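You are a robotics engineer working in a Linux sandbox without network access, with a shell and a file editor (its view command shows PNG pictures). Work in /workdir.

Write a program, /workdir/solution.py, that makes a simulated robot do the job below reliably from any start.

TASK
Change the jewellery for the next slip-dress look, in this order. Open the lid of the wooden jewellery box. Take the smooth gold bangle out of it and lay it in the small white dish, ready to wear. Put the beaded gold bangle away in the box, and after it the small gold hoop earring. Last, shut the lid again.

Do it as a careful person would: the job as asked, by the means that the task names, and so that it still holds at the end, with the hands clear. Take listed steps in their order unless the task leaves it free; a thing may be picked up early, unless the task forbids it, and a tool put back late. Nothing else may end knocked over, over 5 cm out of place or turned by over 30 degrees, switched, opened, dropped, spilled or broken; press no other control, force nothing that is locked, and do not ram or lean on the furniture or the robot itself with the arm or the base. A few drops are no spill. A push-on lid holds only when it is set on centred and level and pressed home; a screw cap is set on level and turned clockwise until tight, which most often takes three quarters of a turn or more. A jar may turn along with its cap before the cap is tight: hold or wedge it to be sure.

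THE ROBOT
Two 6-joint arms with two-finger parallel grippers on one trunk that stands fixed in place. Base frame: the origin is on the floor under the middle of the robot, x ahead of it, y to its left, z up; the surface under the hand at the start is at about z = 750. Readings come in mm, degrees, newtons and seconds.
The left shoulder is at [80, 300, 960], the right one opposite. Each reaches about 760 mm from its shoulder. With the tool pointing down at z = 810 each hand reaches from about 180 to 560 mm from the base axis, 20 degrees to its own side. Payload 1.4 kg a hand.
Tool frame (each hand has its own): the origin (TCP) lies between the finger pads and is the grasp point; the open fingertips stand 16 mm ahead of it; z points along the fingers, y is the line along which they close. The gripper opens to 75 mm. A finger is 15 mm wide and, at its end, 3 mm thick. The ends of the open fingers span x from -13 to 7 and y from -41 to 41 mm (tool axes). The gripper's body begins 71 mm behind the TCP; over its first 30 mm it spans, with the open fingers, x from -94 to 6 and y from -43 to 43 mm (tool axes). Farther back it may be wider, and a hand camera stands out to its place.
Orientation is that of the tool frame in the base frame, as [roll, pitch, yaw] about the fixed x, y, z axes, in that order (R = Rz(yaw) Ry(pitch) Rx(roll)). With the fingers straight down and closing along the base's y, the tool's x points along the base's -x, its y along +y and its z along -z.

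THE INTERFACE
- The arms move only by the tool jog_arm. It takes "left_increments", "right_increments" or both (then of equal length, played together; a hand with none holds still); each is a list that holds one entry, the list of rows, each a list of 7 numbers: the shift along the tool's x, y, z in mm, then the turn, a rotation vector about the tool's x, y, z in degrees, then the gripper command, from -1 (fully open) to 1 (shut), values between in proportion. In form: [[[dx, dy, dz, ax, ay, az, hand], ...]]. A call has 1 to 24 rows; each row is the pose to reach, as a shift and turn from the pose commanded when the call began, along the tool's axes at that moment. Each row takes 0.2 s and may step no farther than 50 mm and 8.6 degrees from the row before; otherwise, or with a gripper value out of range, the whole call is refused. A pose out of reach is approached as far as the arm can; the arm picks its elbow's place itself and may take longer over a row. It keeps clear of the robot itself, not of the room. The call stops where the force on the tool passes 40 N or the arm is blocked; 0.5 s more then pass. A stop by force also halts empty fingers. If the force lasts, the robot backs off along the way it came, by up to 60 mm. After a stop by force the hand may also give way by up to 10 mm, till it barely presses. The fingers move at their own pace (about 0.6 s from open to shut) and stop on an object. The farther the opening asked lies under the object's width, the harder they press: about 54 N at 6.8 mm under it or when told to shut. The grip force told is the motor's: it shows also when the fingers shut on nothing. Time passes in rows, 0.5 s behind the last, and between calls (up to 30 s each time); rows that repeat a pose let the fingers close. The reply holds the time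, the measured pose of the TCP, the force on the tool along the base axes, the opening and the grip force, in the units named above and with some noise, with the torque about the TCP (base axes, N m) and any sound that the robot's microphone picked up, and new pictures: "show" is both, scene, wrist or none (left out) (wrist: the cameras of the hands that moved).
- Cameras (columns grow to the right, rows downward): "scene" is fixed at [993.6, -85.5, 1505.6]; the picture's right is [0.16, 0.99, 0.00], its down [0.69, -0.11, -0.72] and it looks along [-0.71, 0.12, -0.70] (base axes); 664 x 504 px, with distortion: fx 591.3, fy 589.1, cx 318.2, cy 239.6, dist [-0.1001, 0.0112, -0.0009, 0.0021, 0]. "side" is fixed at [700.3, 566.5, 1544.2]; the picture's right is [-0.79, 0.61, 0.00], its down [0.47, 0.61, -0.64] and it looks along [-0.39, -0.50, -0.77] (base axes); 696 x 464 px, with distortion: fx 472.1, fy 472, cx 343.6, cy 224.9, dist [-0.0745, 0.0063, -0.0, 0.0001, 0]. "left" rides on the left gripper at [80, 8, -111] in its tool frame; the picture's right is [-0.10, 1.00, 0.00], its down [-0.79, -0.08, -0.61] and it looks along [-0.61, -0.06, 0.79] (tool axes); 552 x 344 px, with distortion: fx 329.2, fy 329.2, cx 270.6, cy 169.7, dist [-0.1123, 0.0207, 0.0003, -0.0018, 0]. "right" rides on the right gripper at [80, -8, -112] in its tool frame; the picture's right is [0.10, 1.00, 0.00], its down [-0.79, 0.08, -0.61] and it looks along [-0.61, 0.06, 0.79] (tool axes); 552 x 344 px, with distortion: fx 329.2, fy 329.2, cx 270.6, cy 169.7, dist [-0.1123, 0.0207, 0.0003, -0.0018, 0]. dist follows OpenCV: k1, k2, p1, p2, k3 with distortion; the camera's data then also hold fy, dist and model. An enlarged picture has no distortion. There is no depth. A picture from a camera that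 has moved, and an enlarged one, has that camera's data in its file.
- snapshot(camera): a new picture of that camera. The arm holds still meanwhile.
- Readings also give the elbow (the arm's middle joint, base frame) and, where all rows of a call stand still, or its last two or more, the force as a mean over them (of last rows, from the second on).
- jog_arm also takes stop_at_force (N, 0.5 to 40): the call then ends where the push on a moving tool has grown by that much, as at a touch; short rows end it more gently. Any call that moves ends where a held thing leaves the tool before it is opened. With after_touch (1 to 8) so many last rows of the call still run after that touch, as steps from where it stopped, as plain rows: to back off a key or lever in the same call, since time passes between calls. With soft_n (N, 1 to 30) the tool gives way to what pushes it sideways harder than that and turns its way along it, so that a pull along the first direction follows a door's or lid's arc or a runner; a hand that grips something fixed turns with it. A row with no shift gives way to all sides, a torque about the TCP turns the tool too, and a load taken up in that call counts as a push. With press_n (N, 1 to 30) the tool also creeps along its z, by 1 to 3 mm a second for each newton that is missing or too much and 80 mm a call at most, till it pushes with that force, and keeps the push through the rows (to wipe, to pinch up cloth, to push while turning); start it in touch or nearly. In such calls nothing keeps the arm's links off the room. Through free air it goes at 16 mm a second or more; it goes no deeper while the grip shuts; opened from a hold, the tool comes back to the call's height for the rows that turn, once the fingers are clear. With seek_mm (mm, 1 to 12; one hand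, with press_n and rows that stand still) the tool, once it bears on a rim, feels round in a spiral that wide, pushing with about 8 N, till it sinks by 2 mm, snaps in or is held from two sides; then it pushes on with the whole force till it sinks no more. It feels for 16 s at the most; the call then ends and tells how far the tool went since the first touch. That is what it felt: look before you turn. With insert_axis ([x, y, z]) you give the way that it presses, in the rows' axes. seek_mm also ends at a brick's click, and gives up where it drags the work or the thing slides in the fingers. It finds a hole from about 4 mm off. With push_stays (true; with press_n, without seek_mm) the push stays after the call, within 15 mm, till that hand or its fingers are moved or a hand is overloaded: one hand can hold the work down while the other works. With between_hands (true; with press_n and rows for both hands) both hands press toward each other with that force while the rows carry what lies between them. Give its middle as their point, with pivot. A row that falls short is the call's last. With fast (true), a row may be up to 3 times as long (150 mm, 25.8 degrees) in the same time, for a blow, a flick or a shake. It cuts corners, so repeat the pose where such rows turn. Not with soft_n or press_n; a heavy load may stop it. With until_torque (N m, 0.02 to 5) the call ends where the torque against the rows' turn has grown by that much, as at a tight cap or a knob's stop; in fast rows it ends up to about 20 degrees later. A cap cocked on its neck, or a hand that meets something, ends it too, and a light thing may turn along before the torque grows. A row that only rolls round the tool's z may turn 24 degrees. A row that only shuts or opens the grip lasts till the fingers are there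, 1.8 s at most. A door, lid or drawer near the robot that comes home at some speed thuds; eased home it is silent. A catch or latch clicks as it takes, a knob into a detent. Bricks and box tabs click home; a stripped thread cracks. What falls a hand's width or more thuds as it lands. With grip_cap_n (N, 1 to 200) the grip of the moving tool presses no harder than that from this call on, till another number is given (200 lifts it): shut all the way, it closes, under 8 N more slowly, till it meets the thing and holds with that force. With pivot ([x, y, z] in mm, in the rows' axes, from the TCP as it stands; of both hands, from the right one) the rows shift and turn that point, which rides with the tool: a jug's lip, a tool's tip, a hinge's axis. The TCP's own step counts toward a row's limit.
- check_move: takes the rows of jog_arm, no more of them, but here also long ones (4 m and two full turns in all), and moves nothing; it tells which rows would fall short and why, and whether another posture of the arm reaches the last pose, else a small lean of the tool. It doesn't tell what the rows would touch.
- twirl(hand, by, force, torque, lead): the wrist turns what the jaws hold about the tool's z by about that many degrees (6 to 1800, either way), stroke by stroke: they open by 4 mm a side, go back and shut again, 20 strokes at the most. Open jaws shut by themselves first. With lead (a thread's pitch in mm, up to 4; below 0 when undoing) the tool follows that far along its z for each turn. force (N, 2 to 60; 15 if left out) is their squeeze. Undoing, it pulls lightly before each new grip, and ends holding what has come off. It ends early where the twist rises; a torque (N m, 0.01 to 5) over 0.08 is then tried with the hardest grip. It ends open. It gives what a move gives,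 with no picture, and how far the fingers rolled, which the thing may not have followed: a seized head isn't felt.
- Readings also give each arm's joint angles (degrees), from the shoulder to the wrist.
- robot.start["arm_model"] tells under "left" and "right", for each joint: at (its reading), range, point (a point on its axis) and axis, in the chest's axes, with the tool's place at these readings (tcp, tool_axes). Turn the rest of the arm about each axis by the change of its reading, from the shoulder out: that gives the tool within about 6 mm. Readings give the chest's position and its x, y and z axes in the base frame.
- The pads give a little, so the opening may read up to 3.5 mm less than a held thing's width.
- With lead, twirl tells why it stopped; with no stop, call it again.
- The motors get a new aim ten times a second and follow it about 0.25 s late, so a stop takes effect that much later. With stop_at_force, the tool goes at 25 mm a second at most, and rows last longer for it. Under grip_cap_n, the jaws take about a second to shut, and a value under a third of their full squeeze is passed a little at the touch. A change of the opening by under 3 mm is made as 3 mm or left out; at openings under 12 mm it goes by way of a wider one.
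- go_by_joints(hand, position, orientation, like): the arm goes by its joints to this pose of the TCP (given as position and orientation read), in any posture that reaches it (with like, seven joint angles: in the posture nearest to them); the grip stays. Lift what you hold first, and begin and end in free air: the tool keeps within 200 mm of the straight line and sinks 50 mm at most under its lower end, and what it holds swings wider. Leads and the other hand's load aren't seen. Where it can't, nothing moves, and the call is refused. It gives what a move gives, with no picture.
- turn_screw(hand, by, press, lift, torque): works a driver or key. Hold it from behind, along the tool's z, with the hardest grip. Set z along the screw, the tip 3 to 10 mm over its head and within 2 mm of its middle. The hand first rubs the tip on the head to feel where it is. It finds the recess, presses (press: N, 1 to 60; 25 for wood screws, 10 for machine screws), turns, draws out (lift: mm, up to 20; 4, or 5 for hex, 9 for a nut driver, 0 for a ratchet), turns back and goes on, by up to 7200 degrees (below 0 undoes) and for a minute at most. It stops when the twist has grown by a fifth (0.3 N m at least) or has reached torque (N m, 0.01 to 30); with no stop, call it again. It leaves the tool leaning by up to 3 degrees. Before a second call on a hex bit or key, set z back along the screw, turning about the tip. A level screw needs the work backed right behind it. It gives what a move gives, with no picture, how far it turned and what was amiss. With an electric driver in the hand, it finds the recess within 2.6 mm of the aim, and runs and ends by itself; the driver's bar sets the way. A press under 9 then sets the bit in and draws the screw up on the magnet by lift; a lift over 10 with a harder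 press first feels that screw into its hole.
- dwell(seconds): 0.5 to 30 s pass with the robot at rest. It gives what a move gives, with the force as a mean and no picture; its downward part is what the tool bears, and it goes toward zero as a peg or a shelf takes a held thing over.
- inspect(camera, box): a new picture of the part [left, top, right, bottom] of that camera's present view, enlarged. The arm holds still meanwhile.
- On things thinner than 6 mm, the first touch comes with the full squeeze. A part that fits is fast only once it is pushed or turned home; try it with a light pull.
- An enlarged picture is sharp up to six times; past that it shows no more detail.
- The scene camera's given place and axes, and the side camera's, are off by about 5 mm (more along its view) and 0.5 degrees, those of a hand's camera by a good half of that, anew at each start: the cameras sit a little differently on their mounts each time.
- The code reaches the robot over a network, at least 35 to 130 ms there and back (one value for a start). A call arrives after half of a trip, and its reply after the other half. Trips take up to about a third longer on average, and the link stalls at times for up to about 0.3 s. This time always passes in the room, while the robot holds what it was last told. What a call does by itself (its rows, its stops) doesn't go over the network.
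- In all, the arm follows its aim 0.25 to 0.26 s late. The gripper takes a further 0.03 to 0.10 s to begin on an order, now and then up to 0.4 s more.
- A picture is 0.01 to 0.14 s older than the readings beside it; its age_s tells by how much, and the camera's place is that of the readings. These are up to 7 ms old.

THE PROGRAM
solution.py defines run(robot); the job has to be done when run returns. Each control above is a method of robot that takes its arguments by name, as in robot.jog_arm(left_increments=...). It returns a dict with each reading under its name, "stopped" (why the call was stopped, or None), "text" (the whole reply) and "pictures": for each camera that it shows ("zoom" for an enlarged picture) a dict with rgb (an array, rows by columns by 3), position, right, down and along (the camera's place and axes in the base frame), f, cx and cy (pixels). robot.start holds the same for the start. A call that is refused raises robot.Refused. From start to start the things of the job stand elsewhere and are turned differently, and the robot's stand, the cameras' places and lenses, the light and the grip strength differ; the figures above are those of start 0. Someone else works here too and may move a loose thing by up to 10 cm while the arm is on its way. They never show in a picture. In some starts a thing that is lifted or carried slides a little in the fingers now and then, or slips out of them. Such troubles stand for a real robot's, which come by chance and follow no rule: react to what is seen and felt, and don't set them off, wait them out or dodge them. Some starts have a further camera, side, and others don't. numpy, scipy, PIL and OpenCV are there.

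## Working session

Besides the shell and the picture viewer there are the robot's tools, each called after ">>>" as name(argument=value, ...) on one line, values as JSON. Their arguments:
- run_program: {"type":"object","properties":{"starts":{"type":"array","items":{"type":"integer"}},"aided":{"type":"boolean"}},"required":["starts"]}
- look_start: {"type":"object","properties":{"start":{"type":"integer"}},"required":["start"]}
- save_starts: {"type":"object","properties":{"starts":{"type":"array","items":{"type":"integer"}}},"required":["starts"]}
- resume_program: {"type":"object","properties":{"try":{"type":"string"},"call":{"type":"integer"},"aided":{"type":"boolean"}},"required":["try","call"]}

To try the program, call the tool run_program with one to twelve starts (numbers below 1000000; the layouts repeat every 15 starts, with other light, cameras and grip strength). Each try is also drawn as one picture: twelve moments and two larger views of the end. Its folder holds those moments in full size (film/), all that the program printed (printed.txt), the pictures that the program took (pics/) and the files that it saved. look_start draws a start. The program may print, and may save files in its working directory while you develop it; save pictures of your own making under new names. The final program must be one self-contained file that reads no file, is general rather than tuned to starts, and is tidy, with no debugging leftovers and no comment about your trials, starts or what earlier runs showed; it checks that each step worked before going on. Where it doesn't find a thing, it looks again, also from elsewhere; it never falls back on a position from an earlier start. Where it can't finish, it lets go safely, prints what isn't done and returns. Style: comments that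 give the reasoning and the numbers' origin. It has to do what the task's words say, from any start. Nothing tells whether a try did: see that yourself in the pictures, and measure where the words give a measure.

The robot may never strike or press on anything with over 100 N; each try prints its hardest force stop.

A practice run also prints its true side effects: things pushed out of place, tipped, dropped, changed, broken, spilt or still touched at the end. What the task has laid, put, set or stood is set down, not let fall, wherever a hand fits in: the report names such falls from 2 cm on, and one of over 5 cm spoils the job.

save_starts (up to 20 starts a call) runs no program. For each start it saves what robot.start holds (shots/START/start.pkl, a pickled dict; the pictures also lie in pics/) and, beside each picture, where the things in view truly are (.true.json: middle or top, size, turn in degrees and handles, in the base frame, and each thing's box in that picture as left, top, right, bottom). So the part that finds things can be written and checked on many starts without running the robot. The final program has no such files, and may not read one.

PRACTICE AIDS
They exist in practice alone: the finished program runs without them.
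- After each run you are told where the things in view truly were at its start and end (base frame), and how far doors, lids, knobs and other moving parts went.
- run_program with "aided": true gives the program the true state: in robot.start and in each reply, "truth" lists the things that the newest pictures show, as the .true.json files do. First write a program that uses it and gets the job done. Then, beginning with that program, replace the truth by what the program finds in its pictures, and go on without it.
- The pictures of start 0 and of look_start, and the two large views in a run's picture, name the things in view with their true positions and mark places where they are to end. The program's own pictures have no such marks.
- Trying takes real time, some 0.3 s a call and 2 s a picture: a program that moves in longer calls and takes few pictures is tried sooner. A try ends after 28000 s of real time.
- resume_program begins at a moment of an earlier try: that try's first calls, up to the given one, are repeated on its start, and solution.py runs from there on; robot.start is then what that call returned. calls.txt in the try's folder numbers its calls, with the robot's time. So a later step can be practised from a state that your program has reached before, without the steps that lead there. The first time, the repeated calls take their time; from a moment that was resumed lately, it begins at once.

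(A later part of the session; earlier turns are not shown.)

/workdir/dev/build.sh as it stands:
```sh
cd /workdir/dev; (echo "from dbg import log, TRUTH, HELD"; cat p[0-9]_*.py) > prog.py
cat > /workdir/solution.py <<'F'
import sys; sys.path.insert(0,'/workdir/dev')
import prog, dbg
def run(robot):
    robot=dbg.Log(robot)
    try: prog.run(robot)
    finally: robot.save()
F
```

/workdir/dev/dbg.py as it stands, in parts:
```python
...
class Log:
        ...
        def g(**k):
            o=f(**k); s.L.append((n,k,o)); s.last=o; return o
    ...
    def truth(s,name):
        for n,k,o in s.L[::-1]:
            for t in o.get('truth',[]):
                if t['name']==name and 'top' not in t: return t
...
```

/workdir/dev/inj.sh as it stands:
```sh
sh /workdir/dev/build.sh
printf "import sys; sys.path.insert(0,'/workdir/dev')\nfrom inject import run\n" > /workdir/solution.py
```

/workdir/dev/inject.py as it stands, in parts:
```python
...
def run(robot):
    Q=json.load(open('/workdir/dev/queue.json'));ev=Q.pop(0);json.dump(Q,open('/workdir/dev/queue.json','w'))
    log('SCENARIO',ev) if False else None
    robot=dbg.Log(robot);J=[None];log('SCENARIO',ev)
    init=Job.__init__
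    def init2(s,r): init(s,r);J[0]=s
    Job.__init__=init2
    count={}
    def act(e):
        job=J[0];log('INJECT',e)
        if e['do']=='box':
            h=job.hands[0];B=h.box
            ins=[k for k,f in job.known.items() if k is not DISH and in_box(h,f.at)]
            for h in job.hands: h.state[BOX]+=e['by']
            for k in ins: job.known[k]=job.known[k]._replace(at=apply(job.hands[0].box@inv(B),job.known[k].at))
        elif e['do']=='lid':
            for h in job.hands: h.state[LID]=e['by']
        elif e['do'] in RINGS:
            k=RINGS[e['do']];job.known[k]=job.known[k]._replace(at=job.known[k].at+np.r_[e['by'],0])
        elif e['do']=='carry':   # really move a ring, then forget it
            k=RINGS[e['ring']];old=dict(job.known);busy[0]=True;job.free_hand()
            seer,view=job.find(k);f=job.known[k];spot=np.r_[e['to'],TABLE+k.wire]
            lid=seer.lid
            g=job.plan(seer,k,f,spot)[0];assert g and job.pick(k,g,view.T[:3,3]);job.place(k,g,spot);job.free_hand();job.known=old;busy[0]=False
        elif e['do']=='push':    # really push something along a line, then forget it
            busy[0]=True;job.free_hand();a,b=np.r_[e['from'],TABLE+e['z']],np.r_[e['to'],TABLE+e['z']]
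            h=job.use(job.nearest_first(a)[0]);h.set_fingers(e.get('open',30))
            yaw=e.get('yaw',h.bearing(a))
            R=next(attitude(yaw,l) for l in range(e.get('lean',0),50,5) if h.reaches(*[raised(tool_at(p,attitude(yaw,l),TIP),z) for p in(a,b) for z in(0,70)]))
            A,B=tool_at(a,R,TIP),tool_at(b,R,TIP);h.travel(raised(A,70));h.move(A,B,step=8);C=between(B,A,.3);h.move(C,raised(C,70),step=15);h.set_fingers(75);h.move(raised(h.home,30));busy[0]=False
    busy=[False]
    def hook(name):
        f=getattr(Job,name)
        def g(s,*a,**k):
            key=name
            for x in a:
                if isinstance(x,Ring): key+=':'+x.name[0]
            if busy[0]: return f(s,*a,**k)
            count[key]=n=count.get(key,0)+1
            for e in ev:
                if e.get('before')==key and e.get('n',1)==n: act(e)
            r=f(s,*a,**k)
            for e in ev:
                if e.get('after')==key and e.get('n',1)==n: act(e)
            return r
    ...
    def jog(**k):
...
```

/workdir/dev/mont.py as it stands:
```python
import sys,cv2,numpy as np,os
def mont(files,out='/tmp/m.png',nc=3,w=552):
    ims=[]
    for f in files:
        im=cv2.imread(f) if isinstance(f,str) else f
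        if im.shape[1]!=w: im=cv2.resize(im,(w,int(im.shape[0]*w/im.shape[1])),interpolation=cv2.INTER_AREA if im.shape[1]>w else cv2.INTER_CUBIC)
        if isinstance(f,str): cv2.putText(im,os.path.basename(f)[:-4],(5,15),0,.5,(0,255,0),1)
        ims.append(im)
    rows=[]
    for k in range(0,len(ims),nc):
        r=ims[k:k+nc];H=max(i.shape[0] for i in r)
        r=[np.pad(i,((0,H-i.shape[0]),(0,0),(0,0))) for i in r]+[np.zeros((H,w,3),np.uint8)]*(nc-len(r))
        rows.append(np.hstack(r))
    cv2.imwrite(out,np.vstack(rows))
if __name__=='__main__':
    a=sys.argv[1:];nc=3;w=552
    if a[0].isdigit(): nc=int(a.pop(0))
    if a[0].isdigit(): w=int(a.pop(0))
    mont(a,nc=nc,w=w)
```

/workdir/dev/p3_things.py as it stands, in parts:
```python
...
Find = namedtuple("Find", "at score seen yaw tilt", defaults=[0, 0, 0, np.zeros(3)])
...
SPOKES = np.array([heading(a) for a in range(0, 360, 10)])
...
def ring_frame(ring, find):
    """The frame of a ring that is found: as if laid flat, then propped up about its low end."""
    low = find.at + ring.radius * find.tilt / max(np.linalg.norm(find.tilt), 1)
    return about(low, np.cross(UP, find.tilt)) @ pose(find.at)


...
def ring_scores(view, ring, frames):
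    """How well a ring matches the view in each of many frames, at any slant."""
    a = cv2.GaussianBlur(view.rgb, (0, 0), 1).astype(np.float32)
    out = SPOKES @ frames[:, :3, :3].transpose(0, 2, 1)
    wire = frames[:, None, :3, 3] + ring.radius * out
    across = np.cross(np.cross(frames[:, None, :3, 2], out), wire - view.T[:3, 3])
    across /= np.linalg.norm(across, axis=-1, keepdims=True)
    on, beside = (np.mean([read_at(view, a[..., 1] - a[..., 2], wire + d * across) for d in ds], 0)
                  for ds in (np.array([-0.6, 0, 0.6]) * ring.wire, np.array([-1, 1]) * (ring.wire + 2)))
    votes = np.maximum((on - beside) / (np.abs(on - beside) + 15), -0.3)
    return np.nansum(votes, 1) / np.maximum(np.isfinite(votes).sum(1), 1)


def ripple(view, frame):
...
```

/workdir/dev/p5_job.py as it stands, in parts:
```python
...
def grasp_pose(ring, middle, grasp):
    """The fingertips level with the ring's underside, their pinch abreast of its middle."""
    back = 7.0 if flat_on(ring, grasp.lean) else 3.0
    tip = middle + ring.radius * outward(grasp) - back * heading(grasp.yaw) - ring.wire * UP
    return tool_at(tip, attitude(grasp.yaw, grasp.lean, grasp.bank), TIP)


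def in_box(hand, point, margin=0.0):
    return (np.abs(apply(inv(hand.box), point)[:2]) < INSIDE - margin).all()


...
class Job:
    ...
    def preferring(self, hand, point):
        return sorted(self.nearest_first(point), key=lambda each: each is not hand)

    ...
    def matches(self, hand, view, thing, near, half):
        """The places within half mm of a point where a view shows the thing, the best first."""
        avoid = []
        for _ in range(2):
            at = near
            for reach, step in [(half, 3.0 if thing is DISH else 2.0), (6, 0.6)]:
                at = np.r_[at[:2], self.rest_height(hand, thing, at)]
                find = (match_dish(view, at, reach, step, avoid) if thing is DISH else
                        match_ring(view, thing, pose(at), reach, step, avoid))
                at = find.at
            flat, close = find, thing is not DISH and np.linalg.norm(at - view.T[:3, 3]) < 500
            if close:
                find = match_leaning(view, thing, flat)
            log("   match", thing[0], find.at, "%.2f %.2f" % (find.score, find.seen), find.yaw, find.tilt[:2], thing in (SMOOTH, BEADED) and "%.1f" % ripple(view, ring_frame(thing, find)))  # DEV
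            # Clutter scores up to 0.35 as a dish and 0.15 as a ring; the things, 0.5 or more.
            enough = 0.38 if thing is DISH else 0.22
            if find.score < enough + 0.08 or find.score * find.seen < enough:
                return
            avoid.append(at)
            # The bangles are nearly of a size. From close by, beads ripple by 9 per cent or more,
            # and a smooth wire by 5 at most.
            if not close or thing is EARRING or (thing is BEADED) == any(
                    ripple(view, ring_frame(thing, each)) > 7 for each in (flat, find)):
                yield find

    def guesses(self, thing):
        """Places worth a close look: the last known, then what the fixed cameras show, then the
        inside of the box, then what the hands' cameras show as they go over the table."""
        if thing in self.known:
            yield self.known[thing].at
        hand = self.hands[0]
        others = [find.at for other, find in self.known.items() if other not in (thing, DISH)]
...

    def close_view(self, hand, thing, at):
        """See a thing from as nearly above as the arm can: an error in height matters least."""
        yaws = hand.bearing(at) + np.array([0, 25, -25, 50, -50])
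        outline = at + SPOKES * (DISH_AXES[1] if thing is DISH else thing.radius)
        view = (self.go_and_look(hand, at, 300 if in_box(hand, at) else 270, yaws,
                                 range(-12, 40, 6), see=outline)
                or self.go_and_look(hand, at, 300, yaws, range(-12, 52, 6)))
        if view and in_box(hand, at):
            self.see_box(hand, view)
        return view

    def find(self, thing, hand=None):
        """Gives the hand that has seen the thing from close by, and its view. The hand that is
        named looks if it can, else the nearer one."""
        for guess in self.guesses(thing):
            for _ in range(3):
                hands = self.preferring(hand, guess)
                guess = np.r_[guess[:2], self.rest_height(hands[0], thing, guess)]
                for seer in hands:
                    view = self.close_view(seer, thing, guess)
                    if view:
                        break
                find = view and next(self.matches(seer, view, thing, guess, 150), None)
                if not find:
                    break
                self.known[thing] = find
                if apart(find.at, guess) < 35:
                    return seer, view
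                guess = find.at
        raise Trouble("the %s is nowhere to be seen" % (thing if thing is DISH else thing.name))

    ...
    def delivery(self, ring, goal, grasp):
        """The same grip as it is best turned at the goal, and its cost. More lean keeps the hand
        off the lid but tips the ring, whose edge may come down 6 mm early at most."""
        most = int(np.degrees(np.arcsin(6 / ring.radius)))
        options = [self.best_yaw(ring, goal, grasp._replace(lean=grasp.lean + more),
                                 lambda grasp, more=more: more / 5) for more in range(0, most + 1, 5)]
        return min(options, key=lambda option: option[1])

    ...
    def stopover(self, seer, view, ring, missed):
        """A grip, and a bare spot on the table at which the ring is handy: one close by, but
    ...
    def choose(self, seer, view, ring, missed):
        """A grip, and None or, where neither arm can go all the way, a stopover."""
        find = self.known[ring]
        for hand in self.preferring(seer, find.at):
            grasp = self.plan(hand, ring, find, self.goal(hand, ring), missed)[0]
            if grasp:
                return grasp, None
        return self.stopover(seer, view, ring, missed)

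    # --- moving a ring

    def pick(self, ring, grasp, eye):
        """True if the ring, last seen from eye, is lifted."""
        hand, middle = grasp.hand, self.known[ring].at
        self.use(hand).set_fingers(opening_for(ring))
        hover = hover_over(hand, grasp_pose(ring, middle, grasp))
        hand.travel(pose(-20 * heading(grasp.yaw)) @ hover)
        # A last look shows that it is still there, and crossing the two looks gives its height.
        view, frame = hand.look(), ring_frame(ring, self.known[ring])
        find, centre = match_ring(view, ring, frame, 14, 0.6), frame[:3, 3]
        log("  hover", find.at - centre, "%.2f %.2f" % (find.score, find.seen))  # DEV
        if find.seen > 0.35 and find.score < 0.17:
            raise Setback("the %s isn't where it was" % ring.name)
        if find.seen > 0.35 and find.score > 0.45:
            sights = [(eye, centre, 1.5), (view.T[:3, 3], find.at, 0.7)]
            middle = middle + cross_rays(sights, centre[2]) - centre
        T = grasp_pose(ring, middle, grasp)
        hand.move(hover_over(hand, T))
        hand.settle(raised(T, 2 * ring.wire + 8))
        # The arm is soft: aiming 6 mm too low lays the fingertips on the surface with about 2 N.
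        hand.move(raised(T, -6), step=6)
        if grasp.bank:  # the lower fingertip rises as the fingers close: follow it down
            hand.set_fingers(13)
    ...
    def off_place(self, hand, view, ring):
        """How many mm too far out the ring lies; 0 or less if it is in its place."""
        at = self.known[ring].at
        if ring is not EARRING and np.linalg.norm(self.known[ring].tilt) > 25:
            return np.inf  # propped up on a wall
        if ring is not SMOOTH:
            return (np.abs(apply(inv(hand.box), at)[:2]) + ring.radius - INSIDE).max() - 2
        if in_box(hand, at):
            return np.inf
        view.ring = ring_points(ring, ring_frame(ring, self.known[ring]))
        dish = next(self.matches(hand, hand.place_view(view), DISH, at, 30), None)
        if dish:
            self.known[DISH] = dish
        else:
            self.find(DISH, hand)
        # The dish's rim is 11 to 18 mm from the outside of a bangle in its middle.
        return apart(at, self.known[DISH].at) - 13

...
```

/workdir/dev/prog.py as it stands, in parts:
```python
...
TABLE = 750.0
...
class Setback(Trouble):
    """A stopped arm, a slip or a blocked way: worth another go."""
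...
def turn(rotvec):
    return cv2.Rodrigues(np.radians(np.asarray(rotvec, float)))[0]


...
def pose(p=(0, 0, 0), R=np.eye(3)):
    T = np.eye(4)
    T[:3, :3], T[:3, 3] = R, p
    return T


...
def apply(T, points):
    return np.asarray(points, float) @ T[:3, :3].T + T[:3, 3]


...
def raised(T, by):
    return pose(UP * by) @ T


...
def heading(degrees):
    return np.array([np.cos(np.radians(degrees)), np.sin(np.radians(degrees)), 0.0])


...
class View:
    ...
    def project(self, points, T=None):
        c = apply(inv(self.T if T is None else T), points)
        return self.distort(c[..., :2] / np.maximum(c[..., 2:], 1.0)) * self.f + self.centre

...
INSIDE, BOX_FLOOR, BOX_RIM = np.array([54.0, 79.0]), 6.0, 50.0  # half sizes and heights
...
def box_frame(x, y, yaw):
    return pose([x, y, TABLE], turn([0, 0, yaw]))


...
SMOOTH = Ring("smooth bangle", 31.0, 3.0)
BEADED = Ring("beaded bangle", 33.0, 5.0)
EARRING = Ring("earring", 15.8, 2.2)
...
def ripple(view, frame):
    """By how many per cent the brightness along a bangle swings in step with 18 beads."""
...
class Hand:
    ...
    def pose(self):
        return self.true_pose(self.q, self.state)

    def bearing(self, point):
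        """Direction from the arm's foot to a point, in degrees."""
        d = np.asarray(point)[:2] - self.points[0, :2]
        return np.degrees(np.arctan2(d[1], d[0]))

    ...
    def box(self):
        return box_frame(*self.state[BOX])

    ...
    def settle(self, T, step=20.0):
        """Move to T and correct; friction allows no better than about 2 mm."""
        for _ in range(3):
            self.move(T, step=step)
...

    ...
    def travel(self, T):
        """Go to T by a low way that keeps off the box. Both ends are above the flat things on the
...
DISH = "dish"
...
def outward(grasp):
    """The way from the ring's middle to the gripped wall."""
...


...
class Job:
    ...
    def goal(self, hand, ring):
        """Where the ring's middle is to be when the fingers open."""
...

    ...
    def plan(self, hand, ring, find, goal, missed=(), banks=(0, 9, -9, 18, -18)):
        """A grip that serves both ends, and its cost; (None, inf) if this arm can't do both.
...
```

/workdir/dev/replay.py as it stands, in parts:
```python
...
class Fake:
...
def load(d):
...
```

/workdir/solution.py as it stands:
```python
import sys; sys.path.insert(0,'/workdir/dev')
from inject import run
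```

```bash
cd /workdir; for s in runs/027_*; do echo $s; grep -h "SLIP\|  down\|  width" $s/log.txt | grep -A2 SLIP | cut -c1-150; done; python dev/mkrings.py 026 027 >/dev/null; cat > /tmp/t3.py <<'F'
import sys; sys.path.insert(0,'/workdir/dev')
from replay import *
from mont import mont
import glob
R={r.name:r for r in(SMOOTH,BEADED,EARRING)}
ims=[]
for f in sorted(glob.glob('/tmp/rings/027*')):
    for d in pickle.load(open(f,'rb')):
        ring,v=R[d['ring']],d['view']
        if 28<d['tilt']<152:
            print(d['run'],v.call,ring.name,d['tilt'],d['c'].round())
            u=v.project(d['c']).round().astype(int);im=np.pad(v.rgb[...,::-1],((100,100),(100,100),(0,0)))[u[1]:u[1]+200,u[0]:u[0]+200].copy()
            ims.append(im)
mont(ims[:18],nc=6,w=220)
F
python /tmp/t3.py
```

```text
runs/027_start33
[62] SLIP None 0.0 [429.5  96.5 855.2] ([341.0, 38.0, 753.0], 171.0, 0)
[78]   down [1.  0.2 2. ] [ 0.1 -0.1  0.3 -0.2 -0.3 -0. ] ([341.0, 38.0, 753.0], 171.0, 0)
[79]   width 7.4 [ 0.5 -1.6  0.1 -0.3 -0.2 -0. ] ([343.0, 37.0, 753.0], 174.0, 0)
--
[105] SLIP None 0.0 [399.4  65.8 876.1] ([348.0, 71.0, 755.0], 2.0, 0)
[120]   down [-0.1 -0.8  2.3] [-0.6  0.2  0.4 -0.   0.  -0. ] ([348.0, 71.0, 755.0], 2.0, 0)
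[121]   width 13.3 [ 0.2 -1.2  0.5 -0.3 -0.1  0.1] ([346.0, 69.0, 756.0], 2.0, 0)
[125] SLIP None 0.0 [457.1  -8.2 852.1] ([452.0, 26.0, 784.0], 32.0, 46)
runs/027_start34
[62] SLIP None 0.0 [470.5 -29.1 820.3] ([489.0, -57.0, 759.0], 25.0, 0)
[75]   down [-2.5  1.  -1.4] [ 1.  -2.  -0.8 -0.3 -0.2 -0.1] ([489.0, -57.0, 759.0], 25.0, 0)
[76]   width 4.8 [ 1.7 -1.4 -0.9 -0.  -0.4  0.2] ([496.0, -62.0, 760.0], 12.0, 3)
[78] SLIP None 0.0 [453.1  -4.  835.2] ([470.0, 8.0, 784.0], 13.0, 61)
runs/027_start35
[64] SLIP None 0.0 [484. 160. 847.] ([470.0, 128.0, 763.0], -51.0, 19)
[80]   down [ 0.3 -2.1  6.1] [-0.3  1.3 -4.8  0.2  0.2  0. ] ([470.0, 128.0, 763.0], -51.0, 19)
[81]   width 6.4 [ 1.3  0.6 -5.   0.1 -0.2 -0. ] ([468.0, 126.0, 763.0], -54.0, 20)
--
[108] SLIP None 0.0 [390.2  52.  863.6] ([405.0, 86.0, 755.0], 123.0, 0)
[123]   down [-0.4 -1.   3.4] [ 1.4 -1.  -2.3 -0.2 -0.1  0.2] ([405.0, 86.0, 755.0], 123.0, 0)
[124]   width 9.8 [ 2.1 -1.8 -2.4 -0.4 -0.3  0.2] ([402.0, 82.0, 756.0], 125.0, 0)
[126] SLIP None 0.0 [363.2 -10.5 898.8] ([380.0, 16.0, 755.0], 149.0, 0)
[138]   down [-1.1 -1.4  2.9] [-1.9  0.8 -1.8 -0.1  0.2 -0. ] ([380.0, 16.0, 755.0], 149.0, 0)
[139]   width 9.8 [-1.  -0.8 -1.8 -0.3 -0.1 -0. ] ([372.0, 16.0, 756.0], 161.0, 0)
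--
[169] SLIP None 0.0 [452.8 -79.6 916.7] ([450.0, -74.0, 764.0], 160.0, 23)
[182]   down [ 0.7 -2.9  2.9] [ 0.7 -0.  -1.2  0.2 -0.1 -0. ] ([452.0, -77.0, 766.0], 172.0, 34)
[183]   width 5.3 [ 1.1 -1.1 -1.4 -0.1 -0.2  0.2] ([454.0, -76.0, 764.0], 150.0, 24)
runs/027_start36
[64] SLIP None 0.0 [468.8  21.9 845.9] ([463.0, -19.0, 759.0], -45.0, 0)
[78]   down [-0.   0.3 -0.2] [ 0.1 -0.6  1.5 -0.  -0.1  0.1] ([467.0, -18.0, 759.0], -46.0, 0)
[79]   width 7.4 [ 0.  -1.2  1.2 -0.2 -0.1  0.1] ([467.0, -19.0, 759.0], -45.0, 1)
--
[106] SLIP None 0.8 [410.6  56.6 859.8] ([410.0, 85.0, 755.0], -80.0, 0)
[121]   down [-0.1 -0.3  3.9] [-2.9  1.4 -2.2  0.2  0.2  0. ] ([410.0, 85.0, 755.0], -80.0, 0)
[122]   width 13.5 [-1.4  0.6 -2.4 -0.1 -0.2 -0.1] ([407.0, 82.0, 756.0], -79.0, 0)
[124] SLIP None 0.0 [384.6 -29.4 890.4] ([382.0, 16.0, 755.0], -68.0, 0)
[136]   down [-0.  -0.   3.1] [ 0.   0.3 -1.1 -0.  -0.   0.1] ([382.0, 16.0, 755.0], -68.0, 0)
[137]   width 11.0 [ 1.8 -0.6 -1.2 -0.3 -0.2  0.2] ([381.0, 13.0, 756.0], -67.0, 0)
--
[161] SLIP None 0.0 [450.2 -99.8 904.2] ([450.0, -91.0, 758.0], 57.0, 0)
[178]   down [ 0.5 -1.2 -0.5] [-1.4 -0.7  0.3 -0.2  0.2  0.1] ([450.0, -91.0, 758.0], 57.0, 0)
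[179]   width 5.7 [ 1.2 -1.1  0.3 -0.2 -0.4  0.1] ([454.0, -95.0, 758.0], 60.0, 0)
[181] SLIP None 0.0 [437.9 -78.4 914.6] ([476.0, -53.0, 765.0], -8.0, 25)
[193]   down [-1.  -1.9  1.9] [ 0.6 -0.1 -2.2  0.1 -0.1 -0.1] ([476.0, -53.0, 765.0], -8.0, 25)
[194]   width 3.2 [ 1.6 -0.6 -1.9  0.1 -0.5 -0.2] ([478.0, -51.0, 765.0], -4.0, 27)
runs/027_start38
[65] SLIP None 0.7 [408.4 137.8 816. ] ([407.0, 159.0, 759.0], 11.0, 3)
[78]   down [1.1 0.3 0.7] [ 1.1  2.1  2.8  0.7 -0.4 -0.1] ([410.0, 166.0, 770.0], 8.0, 25)
[79]   width 4.9 [ 1.9  5.7 -0.2  1.3 -0.7  0. ] ([414.0, 176.0, 779.0], -2.0, 46)
--
[104] SLIP None 0.3 [445.5  -9.7 876.5] ([499.0, 15.0, 761.0], -113.0, 180)
[121]   down [-0.3  0.2 -0.7] [ 1.3 -1.3  0.6 -0.1 -0.1 -0.1] ([499.0, 15.0, 761.0], -113.0, 180)
[122]   width 13.6 [ 1.5 -1.7  0.8 -0.5  0.   0.5] ([499.0, 9.0, 762.0], -118.0, 179)
--
[157] SLIP stopped in row 15 (right hand): the held thing left the tool; the commanded pose is now the measured one 0.0 [ 511.1 -111.1  868.3] ([552.0
[168]   down [-1.2 -1.5  2.1] [-0.9 -0.8 -2.4  0.   0.3  0. ] ([552.0, -137.0, 752.0], -44.0, 0)
[169]   width 5.2 [ 0.6 -0.8 -2.4  0.3 -0.   0.3] ([550.0, -137.0, 752.0], -44.0, 1)
[170] SLIP None 0.0 [ 534.8 -144.2  777.2] ([550.0, -138.0, 752.0], -44.0, 0)
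[181]   down [-2.1 -1.9  2.6] [ 0.  -0.4 -2.9  0.   0.1  0.1] ([550.0, -138.0, 752.0], -44.0, 0)
[182]   width 4.9 [ 0.1 -0.5 -3.1  0.2 -0.1  0. ] ([545.0, -139.0, 752.0], -36.0, 0)
runs/027_start39
[62] SLIP None 0.0 [474.8 -22.6 862.6] ([472.0, -58.0, 759.0], -16.0, 0)
[71]   down [-1.6  3.   2.2] [-1.   0.1 -1.3  0.   0.1 -0. ] ([472.0, -58.0, 759.0], -16.0, 0)
[72]   width 4.8 [-0.3  1.3 -1.6 -0.1  0.1 -0.2] ([471.0, -55.0, 759.0], -18.0, 0)
[74] SLIP None 0.0 [438.5  18.4 834.2] ([445.0, -26.0, 782.0], 37.0, 55)
027_start33 132 beaded bangle 46 [451.  29. 784.]
027_start33 134 beaded bangle 46 [451.  29. 784.]
027_start33 136 beaded bangle 46 [451.  29. 784.]
027_start33 138 beaded bangle 46 [451.  29. 784.]
027_start33 141 beaded bangle 46 [451.  29. 784.]
027_start33 143 beaded bangle 46 [451.  29. 784.]
027_start33 149 beaded bangle 46 [451.  29. 784.]
027_start33 167 beaded bangle 46 [451.  29. 784.]
027_start34 81 smooth bangle 61 [465.   7. 784.]
027_start34 85 smooth bangle 61 [465.   7. 784.]
027_start34 88 smooth bangle 61 [465.   7. 784.]
027_start34 90 smooth bangle 61 [465.   7. 784.]
027_start34 94 smooth bangle 61 [465.   7. 784.]
027_start34 108 smooth bangle 61 [465.   7. 784.]
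027_start34 118 smooth bangle 61 [465.   7. 784.]
027_start39 77 smooth bangle 55 [444. -26. 782.]
027_start39 86 smooth bangle 55 [444. -26. 782.]
027_start39 108 smooth bangle 55 [444. -26. 782.]
```

View /tmp/m.png

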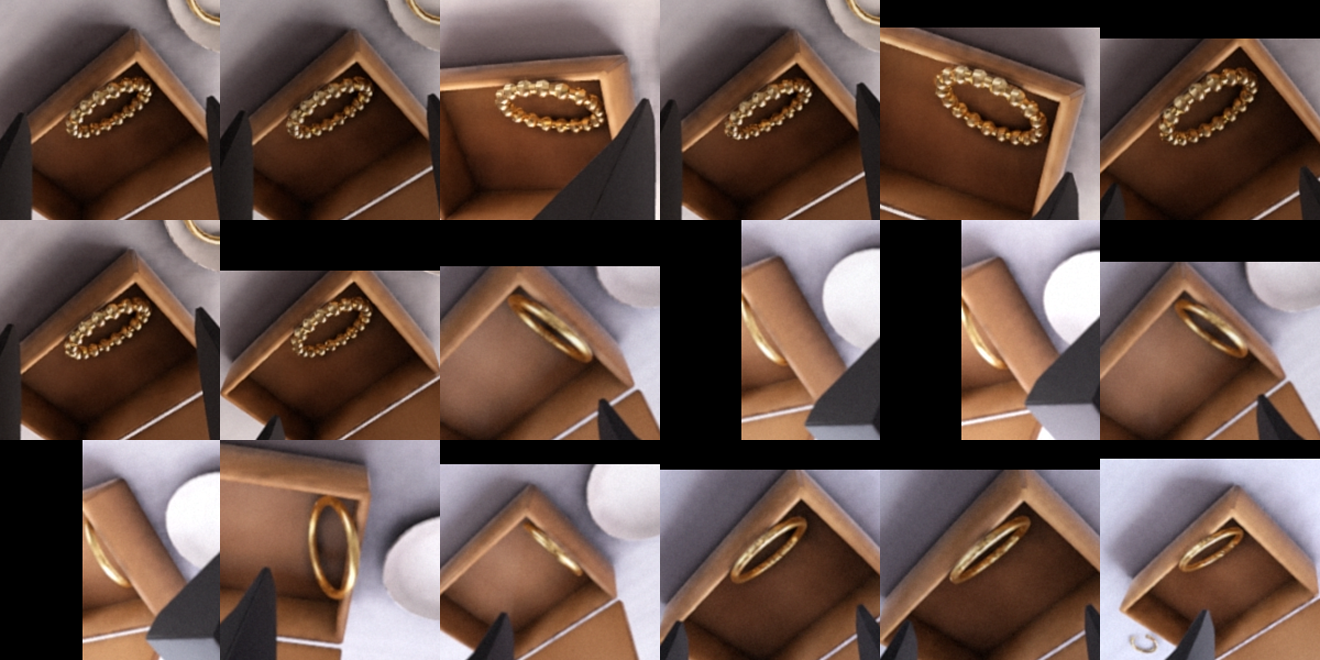

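```bash
cd /workdir; python - <<'F'
p='dev/p3_things.py';s=open(p).read()
s=s.replace('''    return np.nansum(votes, 1) / np.maximum(np.isfinite(votes).sum(1), 1)

''','''    return np.nansum(votes, 1) / np.maximum(np.isfinite(votes).sum(1), len(SPOKES) / 2)


def match_propped(view, ring, box):
    """The best place for a ring that has fallen against a wall of the box, inside or outside."""
    finds = []
    for yaw, side, angle in product((0, 90, 180, 270), (-1, 1), range(30, 81, 4)):
        floor, (cos, sin, _) = BOX_FLOOR * (side < 0), heading(angle)
        # How far its low end is from the wall: its top touches that, or it lies on the rim.
        foot = min(2 * ring.radius * cos + ring.wire,
                   ((BOX_RIM - floor - ring.wire) * cos + ring.wire) / sin)
        wall, length = np.roll(INSIDE + 6 * (side > 0), yaw // 90)
        frame = box @ pose(R=turn([0, 0, yaw]))
        for y in np.arange(0, 2 * length + 2 * side * ring.radius, 2.0):
            at = [wall + side * (foot - ring.radius), y - length - side * ring.radius,
                  floor + ring.wire]
            finds.append(Find(apply(frame, at), tilt=side * angle * frame[:3, 0]))
    scores = ring_scores(view, ring, np.array([ring_frame(ring, find) for find in finds]))
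    return finds[scores.argmax()]._replace(score=scores.max())

''')
s=s.replace('''        for y in np.arange(0, 2 * length + 2 * side * ring.radius, 2.0):
            at = [wall + side * (foot - ring.radius), y - length - side * ring.radius,
                  floor + ring.wire]
''','''        for y in np.arange(ring.radius - length, length - ring.radius, 2.0):
            at = [wall + side * (foot - ring.radius), y, floor + ring.wire]
''')
open(p,'w').write(s)
F
sh dev/inj.sh; cat > dev/t_prop.py <<'F'
import sys; sys.path.insert(0,'/workdir/dev')
from replay import *
import glob,time
R={r.name:r for r in(SMOOTH,BEADED,EARRING)}
neg={n:[] for n in R}
for f in sorted(sum([glob.glob('/tmp/rings/'+a+'*') for a in sys.argv[1:]],[])):
    done=set()
    for d in pickle.load(open(f,'rb')):
        ring,v=R[d['ring']],d['view'];b=v.truth['jewellery box'];box=d['M']@box_frame(*b['centre'][:2],b['yaw'])
        if np.linalg.norm(d['c'][:2]-box[:2,3])>110: continue
        if 35<d['tilt']<145:
            t0=time.time();t=match_propped(v,ring,box);fr=ring_frame(ring,t)
            print(d['run'],v.call,ring.name[:6],'true',d['tilt'],'est',np.round(t.tilt[:2]),'%.2f'%t.score,'err',np.round(fr[:3,3]-d['c']),'%.1fs'%(time.time()-t0),flush=True)
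        elif v.call not in done and v.opening>70 and len(done)<5:
            done.add(v.call)
            for n,r in R.items(): neg[n].append((round(match_propped(v,r,box).score,2),d['run'][4:],v.call,ring.name[:3]))
for n in R: print(n,len(neg[n]),sorted(neg[n])[::-1][:5])
F
(python dev/t_prop.py 027 > /tmp/a.txt &  python dev/t_prop.py 022 > /tmp/b.txt; wait); cat /tmp/a.txt /tmp/b.txt
```

```text
027_start33 132 beaded true 46 est [46.  1.] 0.47 err [-2.  3.  1.] 0.9s
027_start33 134 beaded true 46 est [46.  1.] 0.43 err [-2.  1.  1.] 0.9s
027_start33 136 beaded true 46 est [46.  1.] 0.53 err [-2.  3.  1.] 0.9s
027_start33 138 beaded true 46 est [46.  1.] 0.45 err [-2. -1.  1.] 0.9s
027_start33 141 beaded true 46 est [46.  1.] 0.55 err [-2.  1.  1.] 0.9s
027_start33 143 beaded true 46 est [46.  1.] 0.52 err [-2. -1.  1.] 1.1s
027_start33 149 beaded true 46 est [46.  1.] 0.48 err [-2.  1.  1.] 1.2s
027_start33 167 beaded true 46 est [46.  1.] 0.43 err [-2.  1.  1.] 1.3s
027_start34 81 smooth true 61 est [  1. -62.] 0.44 err [-4.  2.  2.] 1.4s
027_start34 85 smooth true 61 est [  0. -34.] 0.24 err [ 12. -16.  -8.] 1.5s
027_start34 88 smooth true 61 est [  1. -58.] 0.23 err [-0.  0.  1.] 1.2s
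027_start34 90 smooth true 61 est [  1. -58.] 0.51 err [-2.  0.  1.] 1.1s
027_start34 94 smooth true 61 est [  1. -50.] 0.14 err [-0. -6. -1.] 1.2s
027_start34 108 smooth true 61 est [  1. -58.] 0.64 err [-2.  0.  1.] 1.5s
027_start34 118 smooth true 61 est [  1. -62.] 0.28 err [-0.  2.  2.] 1.5s
027_start39 77 smooth true 55 est [54.  2.] 0.54 err [-1. -1.  2.] 1.9s
027_start39 86 smooth true 55 est [54.  2.] 0.46 err [-1.  1.  2.] 1.6s
027_start39 108 smooth true 55 est [54.  2.] 0.49 err [-1.  5.  2.] 1.4s
smooth bangle 22 [(0.24, 'start38', 175, 'bea'), (0.24, 'start36', 171, 'bea'), (0.23, 'start35', 172, 'bea'), (0.22, 'start33', 51, 'smo'), (0.21, 'start38', 137, 'bea')]
beaded bangle 22 [(0.27, 'start36', 52, 'smo'), (0.26, 'start36', 171, 'bea'), (0.26, 'start36', 169, 'bea'), (0.26, 'start33', 51, 'smo'), (0.25, 'start38', 175, 'bea')]
earring 22 [(0.37, 'start36', 169, 'bea'), (0.37, 'start35', 157, 'bea'), (0.33, 'start35', 172, 'bea'), (0.31, 'start36', 54, 'smo'), (0.29, 'start36', 149, 'bea')]
smooth bangle 40 [(0.37, 'start9001', 129, 'bea'), (0.32, 'start307', 147, 'bea'), (0.3, 'start9001', 131, 'ear'), (0.3, 'start28', 123, 'bea'), (0.29, 'start24', 106, 'bea')]
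beaded bangle 40 [(0.36, 'start9001', 129, 'bea'), (0.3, 'start18', 121, 'bea'), (0.29, 'start307', 147, 'bea'), (0.29, 'start28', 123, 'bea'), (0.29, 'start24', 126, 'bea')]
earring 40 [(0.44, 'start9001', 129, 'bea'), (0.39, 'start9001', 102, 'bea'), (0.36, 'start24', 126, 'bea'), (0.34, 'start9001', 99, 'bea'), (0.33, 'start307', 121, 'bea')]
```

```bash
cd /workdir; cat > /tmp/t4.py <<'F'
import sys; sys.path.insert(0,'/workdir/dev')
from replay import *
from mont import mont
R={r.name:r for r in(SMOOTH,BEADED,EARRING)}
ims=[]
for f,c,r in (('022_start9001',129,SMOOTH),('022_start9001',129,EARRING),('022_start307',147,SMOOTH),('022_start9001',102,EARRING),('027_start36',169,EARRING),('027_start34',81,SMOOTH)):
    d=[d for d in pickle.load(open('/tmp/rings/'+f+'.pkl','rb')) if d['view'].call==c][0];v=d['view'];b=v.truth['jewellery box'];box=d['M']@box_frame(*b['centre'][:2],b['yaw'])
    t=match_propped(v,r,box);fr=ring_frame(r,t);im=cv2.resize(v.rgb[...,::-1],None,fx=2,fy=2)
    for p in v.project(apply(fr,SPOKES*r.radius)): cv2.circle(im,tuple((p*2+1).astype(int)),1,(255,0,0),-1)
    u=(v.project(fr[:3,3])*2).round().astype(int);ims.append(np.pad(im,((150,150),(150,150),(0,0)))[u[1]:u[1]+300,u[0]:u[0]+300].copy())
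mont(ims,nc=6,w=230)
F
python /tmp/t4.py
```

```text
(no output)
```

View /tmp/m.png

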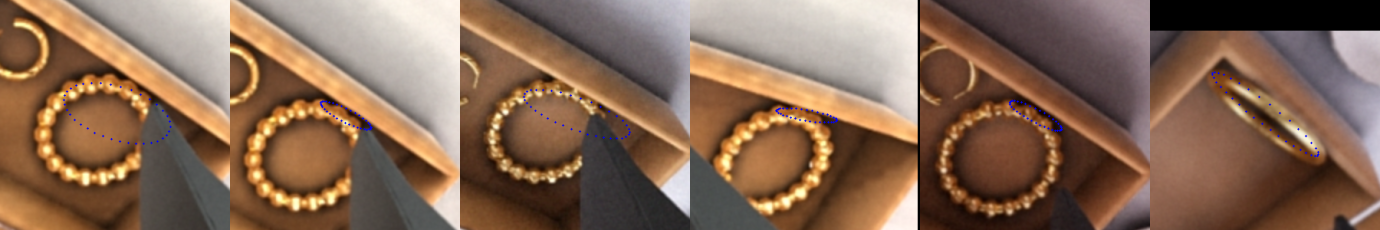

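```bash
cd /workdir; cat > dev/off.py <<'F'
import sys,pickle; sys.path.insert(0,'/workdir/dev')
import prog
from prog import *
prog.log=lambda *a:None
np.set_printoptions(precision=1,suppress=True,linewidth=250,legacy='1.25')
class Fake:
    def __init__(s): s.start=pickle.load(open('/workdir/shots/0/start.pkl','rb'))
def job_at(x,y,yaw=0,lid=105):
    j=Job(Fake())
    for h in j.hands: h.state[:4]=x,y,yaw,lid
    return j
F
cat > /tmp/t5.py <<'F'
import sys; sys.path.insert(0,'/workdir/dev')
from off import *
import time
j=job_at(480,-60);j.known[DISH]=Find(np.array([440,130,767.]));box=j.hands[0].box;ring=SMOOTH
for yaw,y in((180,-30),(90,10),(0,20)):
  for angle in (42,55,65):
    side=-1;floor,(cos,sin,_)=6,heading(angle)
    foot=min(2*ring.radius*cos+ring.wire,((BOX_RIM-floor-ring.wire)*cos+ring.wire)/sin)
    wall,length=np.roll(INSIDE,yaw//90);frame=box@pose(R=turn([0,0,yaw]))
    f=Find(apply(frame,[wall+side*(foot-ring.radius),y,floor+ring.wire]),tilt=side*angle*frame[:3,0])
    out=[]
    for h in j.hands:
        t=time.time();g,c=j.plan(h,ring,f,j.goal(h,ring));out.append(g and (round(g.yaw),*g[2:],'cost %.0f'%c,'off %.0f'%np.degrees(np.arccos(outward(g)@f.tilt/angle)),'%.0fs'%(time.time()-t)))
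    print(yaw,angle,'foot %.0f'%foot,*out,flush=True)
F
python /tmp/t5.py
```

```text
180 42 foot 49 (-86, 15, 0, -1, 'cost 9', 'off 4', '1s') (95, 20, 0, 1, 'cost 11', 'off 5', '2s')
180 55 foot 32 (-102, 30, 0, -1, 'cost 17', 'off 12', '1s') (96, 15, 9, 1, 'cost 16', 'off 6', '2s')
180 65 foot 22 (-28, 45, 0, 1, 'cost 113', 'off 118', '2s') (97, 20, 9, 1, 'cost 22', 'off 7', '4s')
90 42 foot 49 (-6, 15, 0, 1, 'cost 10', 'off 6', '1s') (6, 20, 0, 1, 'cost 10', 'off 6', '1s')
90 55 foot 32 (-5, 20, 9, 1, 'cost 14', 'off 5', '1s') (8, 25, 0, 1, 'cost 15', 'off 8', '2s')
90 65 foot 22 (11, 30, 9, 1, 'cost 21', 'off 11', '2s') (9, 25, 9, 1, 'cost 21', 'off 9', '3s')
0 42 foot 49 (-82, 20, 0, 1, 'cost 10', 'off 8', '1s') (90, 25, 0, -1, 'cost 11', 'off 0', '2s')
0 55 foot 32 (-96, 15, 9, 1, 'cost 15', 'off 6', '1s') (89, 0, -9, -1, 'cost 17', 'off 1', '3s')
0 65 foot 22 (-80, 10, 18, 1, 'cost 21', 'off 10', '4s') (88, 10, -18, -1, 'cost 21', 'off 2', '4s')
```

```bash
cd /workdir; python - <<'F'
p='dev/p5_job.py';s=open(p).read()
s=s.replace('''            if find.score < enough + 0.08 or find.score * find.seen < enough:
                return
''','''            if find.score < enough + 0.08 or find.score * find.seen < enough:
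                break
''')
s=s.replace('''                    ripple(view, ring_frame(thing, each)) > 7 for each in (flat, find)):
                yield find
''','''                    ripple(view, ring_frame(thing, each)) > 7 for each in (flat, find)):
                yield find
        if thing is not DISH and np.linalg.norm(hand.box[:3, 3] - view.T[:3, 3]) < 500:
            find = match_propped(view, thing, hand.box)
            log("   propped", find.at, "%.2f" % find.score, find.tilt[:2])  # DEV
            # The box's edges score up to 0.3, and the beads up to 0.45 as an earring seen edge on.
            if find.score > (0.5 if thing is EARRING else 0.36):
                yield find
''')
s=s.replace('''    def close_view(self, hand, thing, at):
        """See a thing from as nearly above as the arm can: an error in height matters least."""
        yaws = hand.bearing(at) + np.array([0, 25, -25, 50, -50])
''','''    def close_view(self, hand, thing, at, failed):
        """See a thing from as nearly above as the arm can: an error in height matters least. Each
        look that has failed turns the next one to another side."""
        yaws = hand.bearing(at) + np.roll([0, 25, -25, 50, -50], -failed)
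''')
s=s.replace("        for guess in self.guesses(thing):","        for failed, guess in enumerate(self.guesses(thing)):")
s=s.replace("self.close_view(seer, thing, guess)","self.close_view(seer, thing, guess, failed)")
s=s.replace('''        if find.seen > 0.35 and find.score < 0.17:
            raise Setback("the %s isn't where it was" % ring.name)
        if find.seen > 0.35 and find.score > 0.45:
''','''        tells = find.seen > 0.35 and not is_steep(self.known[ring])
        if tells and find.score < 0.17:
            raise Setback("the %s isn't where it was" % ring.name)
        if tells and find.score > 0.45:
''')
s=s.replace('''        if ring is not EARRING and np.linalg.norm(self.known[ring].tilt) > 25:
            return np.inf  # propped up on a wall
''','''        if ring is not EARRING and is_steep(self.known[ring]):
            return np.inf
''')
s=s.replace('''def in_box(hand''','''def is_steep(find):
    """Propped up by more than the dish's rim or another ring would do."""
    return np.linalg.norm(find.tilt) > 28


def in_box(hand''')
old=s[s.index('        find = self.known[ring]\n        for hand in self.preferring(seer, find.at):'):s.index('    # --- moving a ring')]
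new='''        find, plans = self.known[ring], []
        for hand in self.preferring(seer, find.at):
            plans.append(self.plan(hand, ring, find, self.goal(hand, ring), missed))
            if plans[0][1] < 25:
                break
        grasp = min(plans, key=lambda plan: plan[1])[0]
        return (grasp, None) if grasp else self.stopover(seer, view, ring, missed)

'''
s=s.replace(old,new)
open(p,'w').write(s)
p='dev/inject.py';s=open(p).read()
s=s.replace("        elif e['do']=='lid':","""        elif e['do']=='dropat':   # box frame (or dish offset), height of the ring's middle
            h=job.busy;busy[0]=True
            c=job.known[DISH].at*[1,1,0]+np.add(e['at'],[0,0,TABLE]) if e.get('dish') else apply(h.box,e['at'])
            g=job.delivery(h.held.ring,c,last[0])[0] or last[0];T=grasp_pose(h.held.ring,c,g);T=pose(c-(T@h.held.frame)[:3,3])@T
            h.travel(raised(T,25));h.settle(T);raw(**{h.side+'_increments':[[[0]*6+[0.3]]*4]});raw(**{h.side+'_increments':[[[0,0,-25,0,0,0,0.3]]*3+[[0,0,-25,0,0,0,1]]*6]});busy[0]=False
            h.jog(np.zeros((1,6)))
        elif e['do']=='lid':""")
s=s.replace("    busy=[False]\n","    busy=[False];last=[None]\n")
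s=s.replace("                if isinstance(x,Ring): key","                if isinstance(x,Grasp): last[0]=x\n                if isinstance(x,Ring): key")
open(p,'w').write(s)
import json
def A(r,*a,**k): return [{'before':'see_goal:'+r,'n':i+1,'do':'dropat','at':at,**k} for i,at in enumerate(a)]
json.dump([
A('s',(0,62,62),(-40,20,62))+A('b',(-38,20,64),(0,55,64)),
],open('/workdir/dev/queue.json','w'))
F
sh dev/inj.sh
```

```text
(no output)
```

>>> run_program(starts=[39], aided=true)

```text
start 39: the program ran to its end; ended at 399 s after 218 calls; force stops 0; side effects: none; picture: runs/028_start39/film.png
truly, at the start (base frame, mm): jewellery box lid middle [479.0, -60.0, 804.0], turned to -0.0 degrees (shut 0.0, open 105.0); trinket dish top [396.0, 135.0, 754.0], turned -134.0 degrees; beaded bangle middle [446.0, 346.0, 755.0], turned 146.0 degrees; hoop earring middle [499.0, -218.0, 752.0], turned 155.0 degrees; notebook cover middle [440.0, -423.0, 757.0], turned to 0.0 degrees (shut 178.0, open 0.0); trinket dish middle [396.0, 135.0, 759.0], turned -134.0 degrees; green pen middle [463.0, -514.0, 763.0], turned -1.0 degrees; ribbon marker middle [305.0, -496.0, 733.0]; jewellery box middle [480.0, -60.0, 775.0], turned 0.0 degrees; open notebook middle [440.0, -575.0, 755.0], turned 0.0 degrees; scented candle middle [718.0, 297.0, 806.0], turned -40.0 degrees; soft leather tie belt middle [757.0, -362.0, 768.0], its own corners [[744.0, -378.0, 779.0], [769.0, -347.0, 776.0], [762.0, -343.0, 754.0], [737.0, -373.0, 754.0]], 8% lying open; scented candle middle [762.0, 392.0, 806.0], turned 0.0 degrees; round tray middle [775.0, 338.0, 757.0], turned 0.0 degrees; spiral notepad middle [713.0, 84.0, 754.0], turned -55.0 degrees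; scented candle middle [815.0, 318.0, 800.0], turned -75.0 degrees
truly, at the end (base frame, mm): jewellery box lid middle [482.0, -58.0, 804.0], turned to -0.0 degrees (shut 0.0, open 105.0); plain bangle middle [397.0, 136.0, 759.0], turned -41.0 degrees; trinket dish top [397.0, 137.0, 754.0], turned -134.0 degrees; beaded bangle middle [478.0, -35.0, 761.0], turned 42.0 degrees; jewellery box top [484.0, -58.0, 756.0], turned 1.0 degrees; hoop earring middle [476.0, -103.0, 758.0], turned -111.0 degrees; notebook cover middle [440.0, -423.0, 757.0], turned to 0.0 degrees (shut 178.0, open 0.0); trinket dish middle [397.0, 137.0, 759.0], turned -134.0 degrees; ribbon marker middle [305.0, -496.0, 733.0]; green pen middle [463.0, -514.0, 763.0], turned -1.0 degrees; jewellery box middle [484.0, -58.0, 775.0], turned 1.0 degrees; open notebook middle [440.0, -575.0, 755.0], turned 0.0 degrees; scented candle middle [718.0, 297.0, 806.0], turned -40.0 degrees; scented candle middle [762.0, 392.0, 806.0], turned 0.0 degrees
truly, parts that move: jewellery box lid turns from 0 (shut) to 105 (open) degrees: -0 at the start, -0 to 105 on the way, -0 at the end; notebook cover turns from 178 (shut) to 0 (open) degrees: 0 at the start, 0 to 0 on the way, 0 at the end
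Trying again: the left arm was stopped: the ring has slipped out
Trying again: the left arm was stopped: the ring has slipped out
Trying again: the left arm was stopped: the ring has slipped out
Trying again: the right arm was stopped: the ring has slipped out
```

```bash
cd /workdir; cat > dev/short.sh <<'F'
grep -v "   box True\|STOP\|SETBACK\|cal \|way \|plan \| 0\.[012][0-9] [01]\.\| -0\.[0-9][0-9] [01]\." $1/log.txt | sed -n "/${2:-INJECT}/,\$p" | sed 's/  */ /g; s/\.0\b//g; s/ bangle//' | cut -c1-130
F
sh dev/short.sh runs/028_start39
```

```text
[61] INJECT {'before': 'see_goal:s', 'n': 1, 'do': 'dropat', 'at': [0, 62, 62]}
[65] SLIP None 0 [485.4 36. 835.3] ([480, -1, 780], -57, 48)
[68] propped [479.3 12.6 759. ] 0.52 [ 0.5 -50. ]
[70] propped [481.9 8.4 759. ] 0.43 [ 0.2 -46. ]
[70] off inf
[73] hover [-4.8 2.5 2.6] 0.63 0.86
[76] down [0. 0. 0.] [ 0.3 -0.1 0. -0.1 -0.2 0. ] ([482, 0, 780], -57, 48)
[77] width 4.8 [ 2.1 0.1 -0.1 0. -0.1 -0.4] ([485, -5, 778], -65, 42)
[78] lifted 4.8 ([483, -4, 831], -63, 45)
[78] INJECT {'before': 'see_goal:s', 'n': 2, 'do': 'dropat', 'at': [-40, 20, 62]}
[83] SLIP None 0 [415. -53.8 850.1] ([448, -39, 782], -104, 52)
[86] propped [436.8 -36.9 759. ] 0.41 [50. 0.5]
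[88] propped [435. -38.3 759. ] 0.59 [50. 0.3]
[88] off inf
[91] hover [-1.9 1.2 2.3] 0.53 0.89
[95] down [0. 0. 0.] [ 0.5 -1.7 1.1 -0.2 -0.3 -0.2] ([448, -39, 782], -104, 52)
[96] width 4.9 [ 0.5 -1.6 1.2 -0.4 -0.3 0.2] ([451, -40, 781], -101, 49)
[97] lifted 4.9 ([451, -39, 841], -102, 50)
[99] in hand 0.14 [0.2 8.5 8.1]
[99] match d [394.8 140.2 767. ] 0.83 0.64 30 [0. 0.] False
[103] placed [ 0.9 -1.1 0.9 -0.1 -0.2 0.1] 4.9 ([398, 150, 785], -40, 50)
[105] released ([397, 136, 759], -41, 3)
[108] match smooth [394.2 138.2 759. ] 0.83 1.00 10 [0. 0.] 2.6
[108] match d [392.4 139.4 767. ] 0.59 0.89 60 [0. 0.] False
[108] off -10.83666923472165
[110] match beaded [442. 350.6 755. ] 0.87 1.00 350 [0. 0.] 17.8
[110] off 360.7998928883747
[113] hover [5.4 0.6 0. ] 0.82 0.86
[118] down [ 0.5 -0.7 3.8] [-1.2 -0.5 -1.4 -0. 0.3 0.2] ([446, 346, 755], 146, 0)
[119] width 9.8 [-0.9 2.9 -1.4 0.6 0.1 0.5] ([439, 345, 756], 166, 0)
[120] lifted 9.8 ([442, 340, 786], 165, 1)
[120] INJECT {'before': 'see_goal:b', 'n': 1, 'do': 'dropat', 'at': [-38, 20, 64]}
[123] SLIP None 0.1 [407.3 -49.4 836.5] ([438, -40, 803], 107, 15)
[128] match beaded [425.4 -18. 755. ] 0.59 0.42 260 [0. 0.] 13.9
[128] match beaded [392.2 148. 761. ] 0.72 1.00 10 [0. 0.] 2.8
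[128] match beaded [425.4 -18. 755. ] 0.59 0.42 260 [0. 0.] 13.9
[130] propped [421.1 -44.4 761. ] 0.40 [62. 0.4]
[130] off inf
[133] propped [437.1 -36.2 761. ] 0.63 [49.9 2.3]
[133] off inf
[136] hover [ 0.8 -1.8 -0.9] 0.60 0.83
[141] down [0. 0. 0.] [ 2.1 1.4 -0. 0.4 -0.5 0.1] ([447, -42, 786], 104, 53)
[142] width 9.8 [ 3. 2.2 -0.3 0.4 -0.9 0.1] ([452, -43, 785], 108, 49)
[143] lifted 9.8 ([444, -47, 838], 107, 52)
[143] INJECT {'before': 'see_goal:b', 'n': 2, 'do': 'dropat', 'at': [0, 55, 64]}
[148] SLIP None 0 [486.3 -35.9 846.3] ([480, -24, 761], 45, 0)
[151] match beaded [482.5 -16.2 761. ] 0.82 1.00 170 [0. 0.] 26.4
[153] match beaded [481.9 -18.2 761. ] 0.82 0.83 190 [0. 0.] 26.8
[153] off -14.682001916250812
[156] hover [ 1.2 -3. 0. ] 0.82 0.61
[159] down [-0.6 -3.1 1.8] [ 0.8 0.2 -1.7 -0.1 -0. -0. ] ([480, -24, 761], 45, 0)
[160] width 13.2 [ 1.4 -0.1 -1.7 -0.3 -0.4 -0. ] ([481, -28, 762], 43, 0)
[161] lifted 13.2 ([477, -27, 817], 43, 1)
[163] in hand 0.63 [-1.4 1. -3. ]
[168] placed [ 0.3 -0.1 0.4 -0.3 -0. 0. ] 13.2 ([480, -34, 762], 42, 0)
[170] released ([479, -35, 761], 42, 0)
[173] match beaded [481.7 -28. 761. ] 0.81 0.83 180 [0. 0.] 28.2
[173] off -18.593410671087042
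[175] match earring [ 500. -215.8 752.2] 0.71 1.00 160 [0. 0.] False
[175] off 100.17705352845661
[178] hover [0.6 0.6 0. ] 0.72 0.72
[181] down [0.2 0.4 0.5] [ 0.3 0.3 -0.1 0.1 -0.1 -0.1] ([499, -218, 752], 155, 0)
[182] width 5.5 [ 1.1 0.2 -0.1 -0.3 -0.2 -0.3] ([499, -222, 752], 157, 0)
[183] lifted 5.5 ([497, -221, 780], 158, 1)
[185] in hand 0.48 [ 3.8 1.9 -1. ]
[189] placed [-0.5 -0.3 1. 0. 0.1 -0.1] 5.5 ([477, -102, 758], -112, 0)
[191] released ([477, -102, 758], -112, 0)
[194] match earring [479.4 -97.7 758.2] 0.65 1.00 250 [0. 0.] False
[194] off -19.45188766893783
[202] tab 29.8 [ 0.7 -0.8 -0.9 -0.1 -0.1 0.2]
[204] swung 29.5 [1.7]
```

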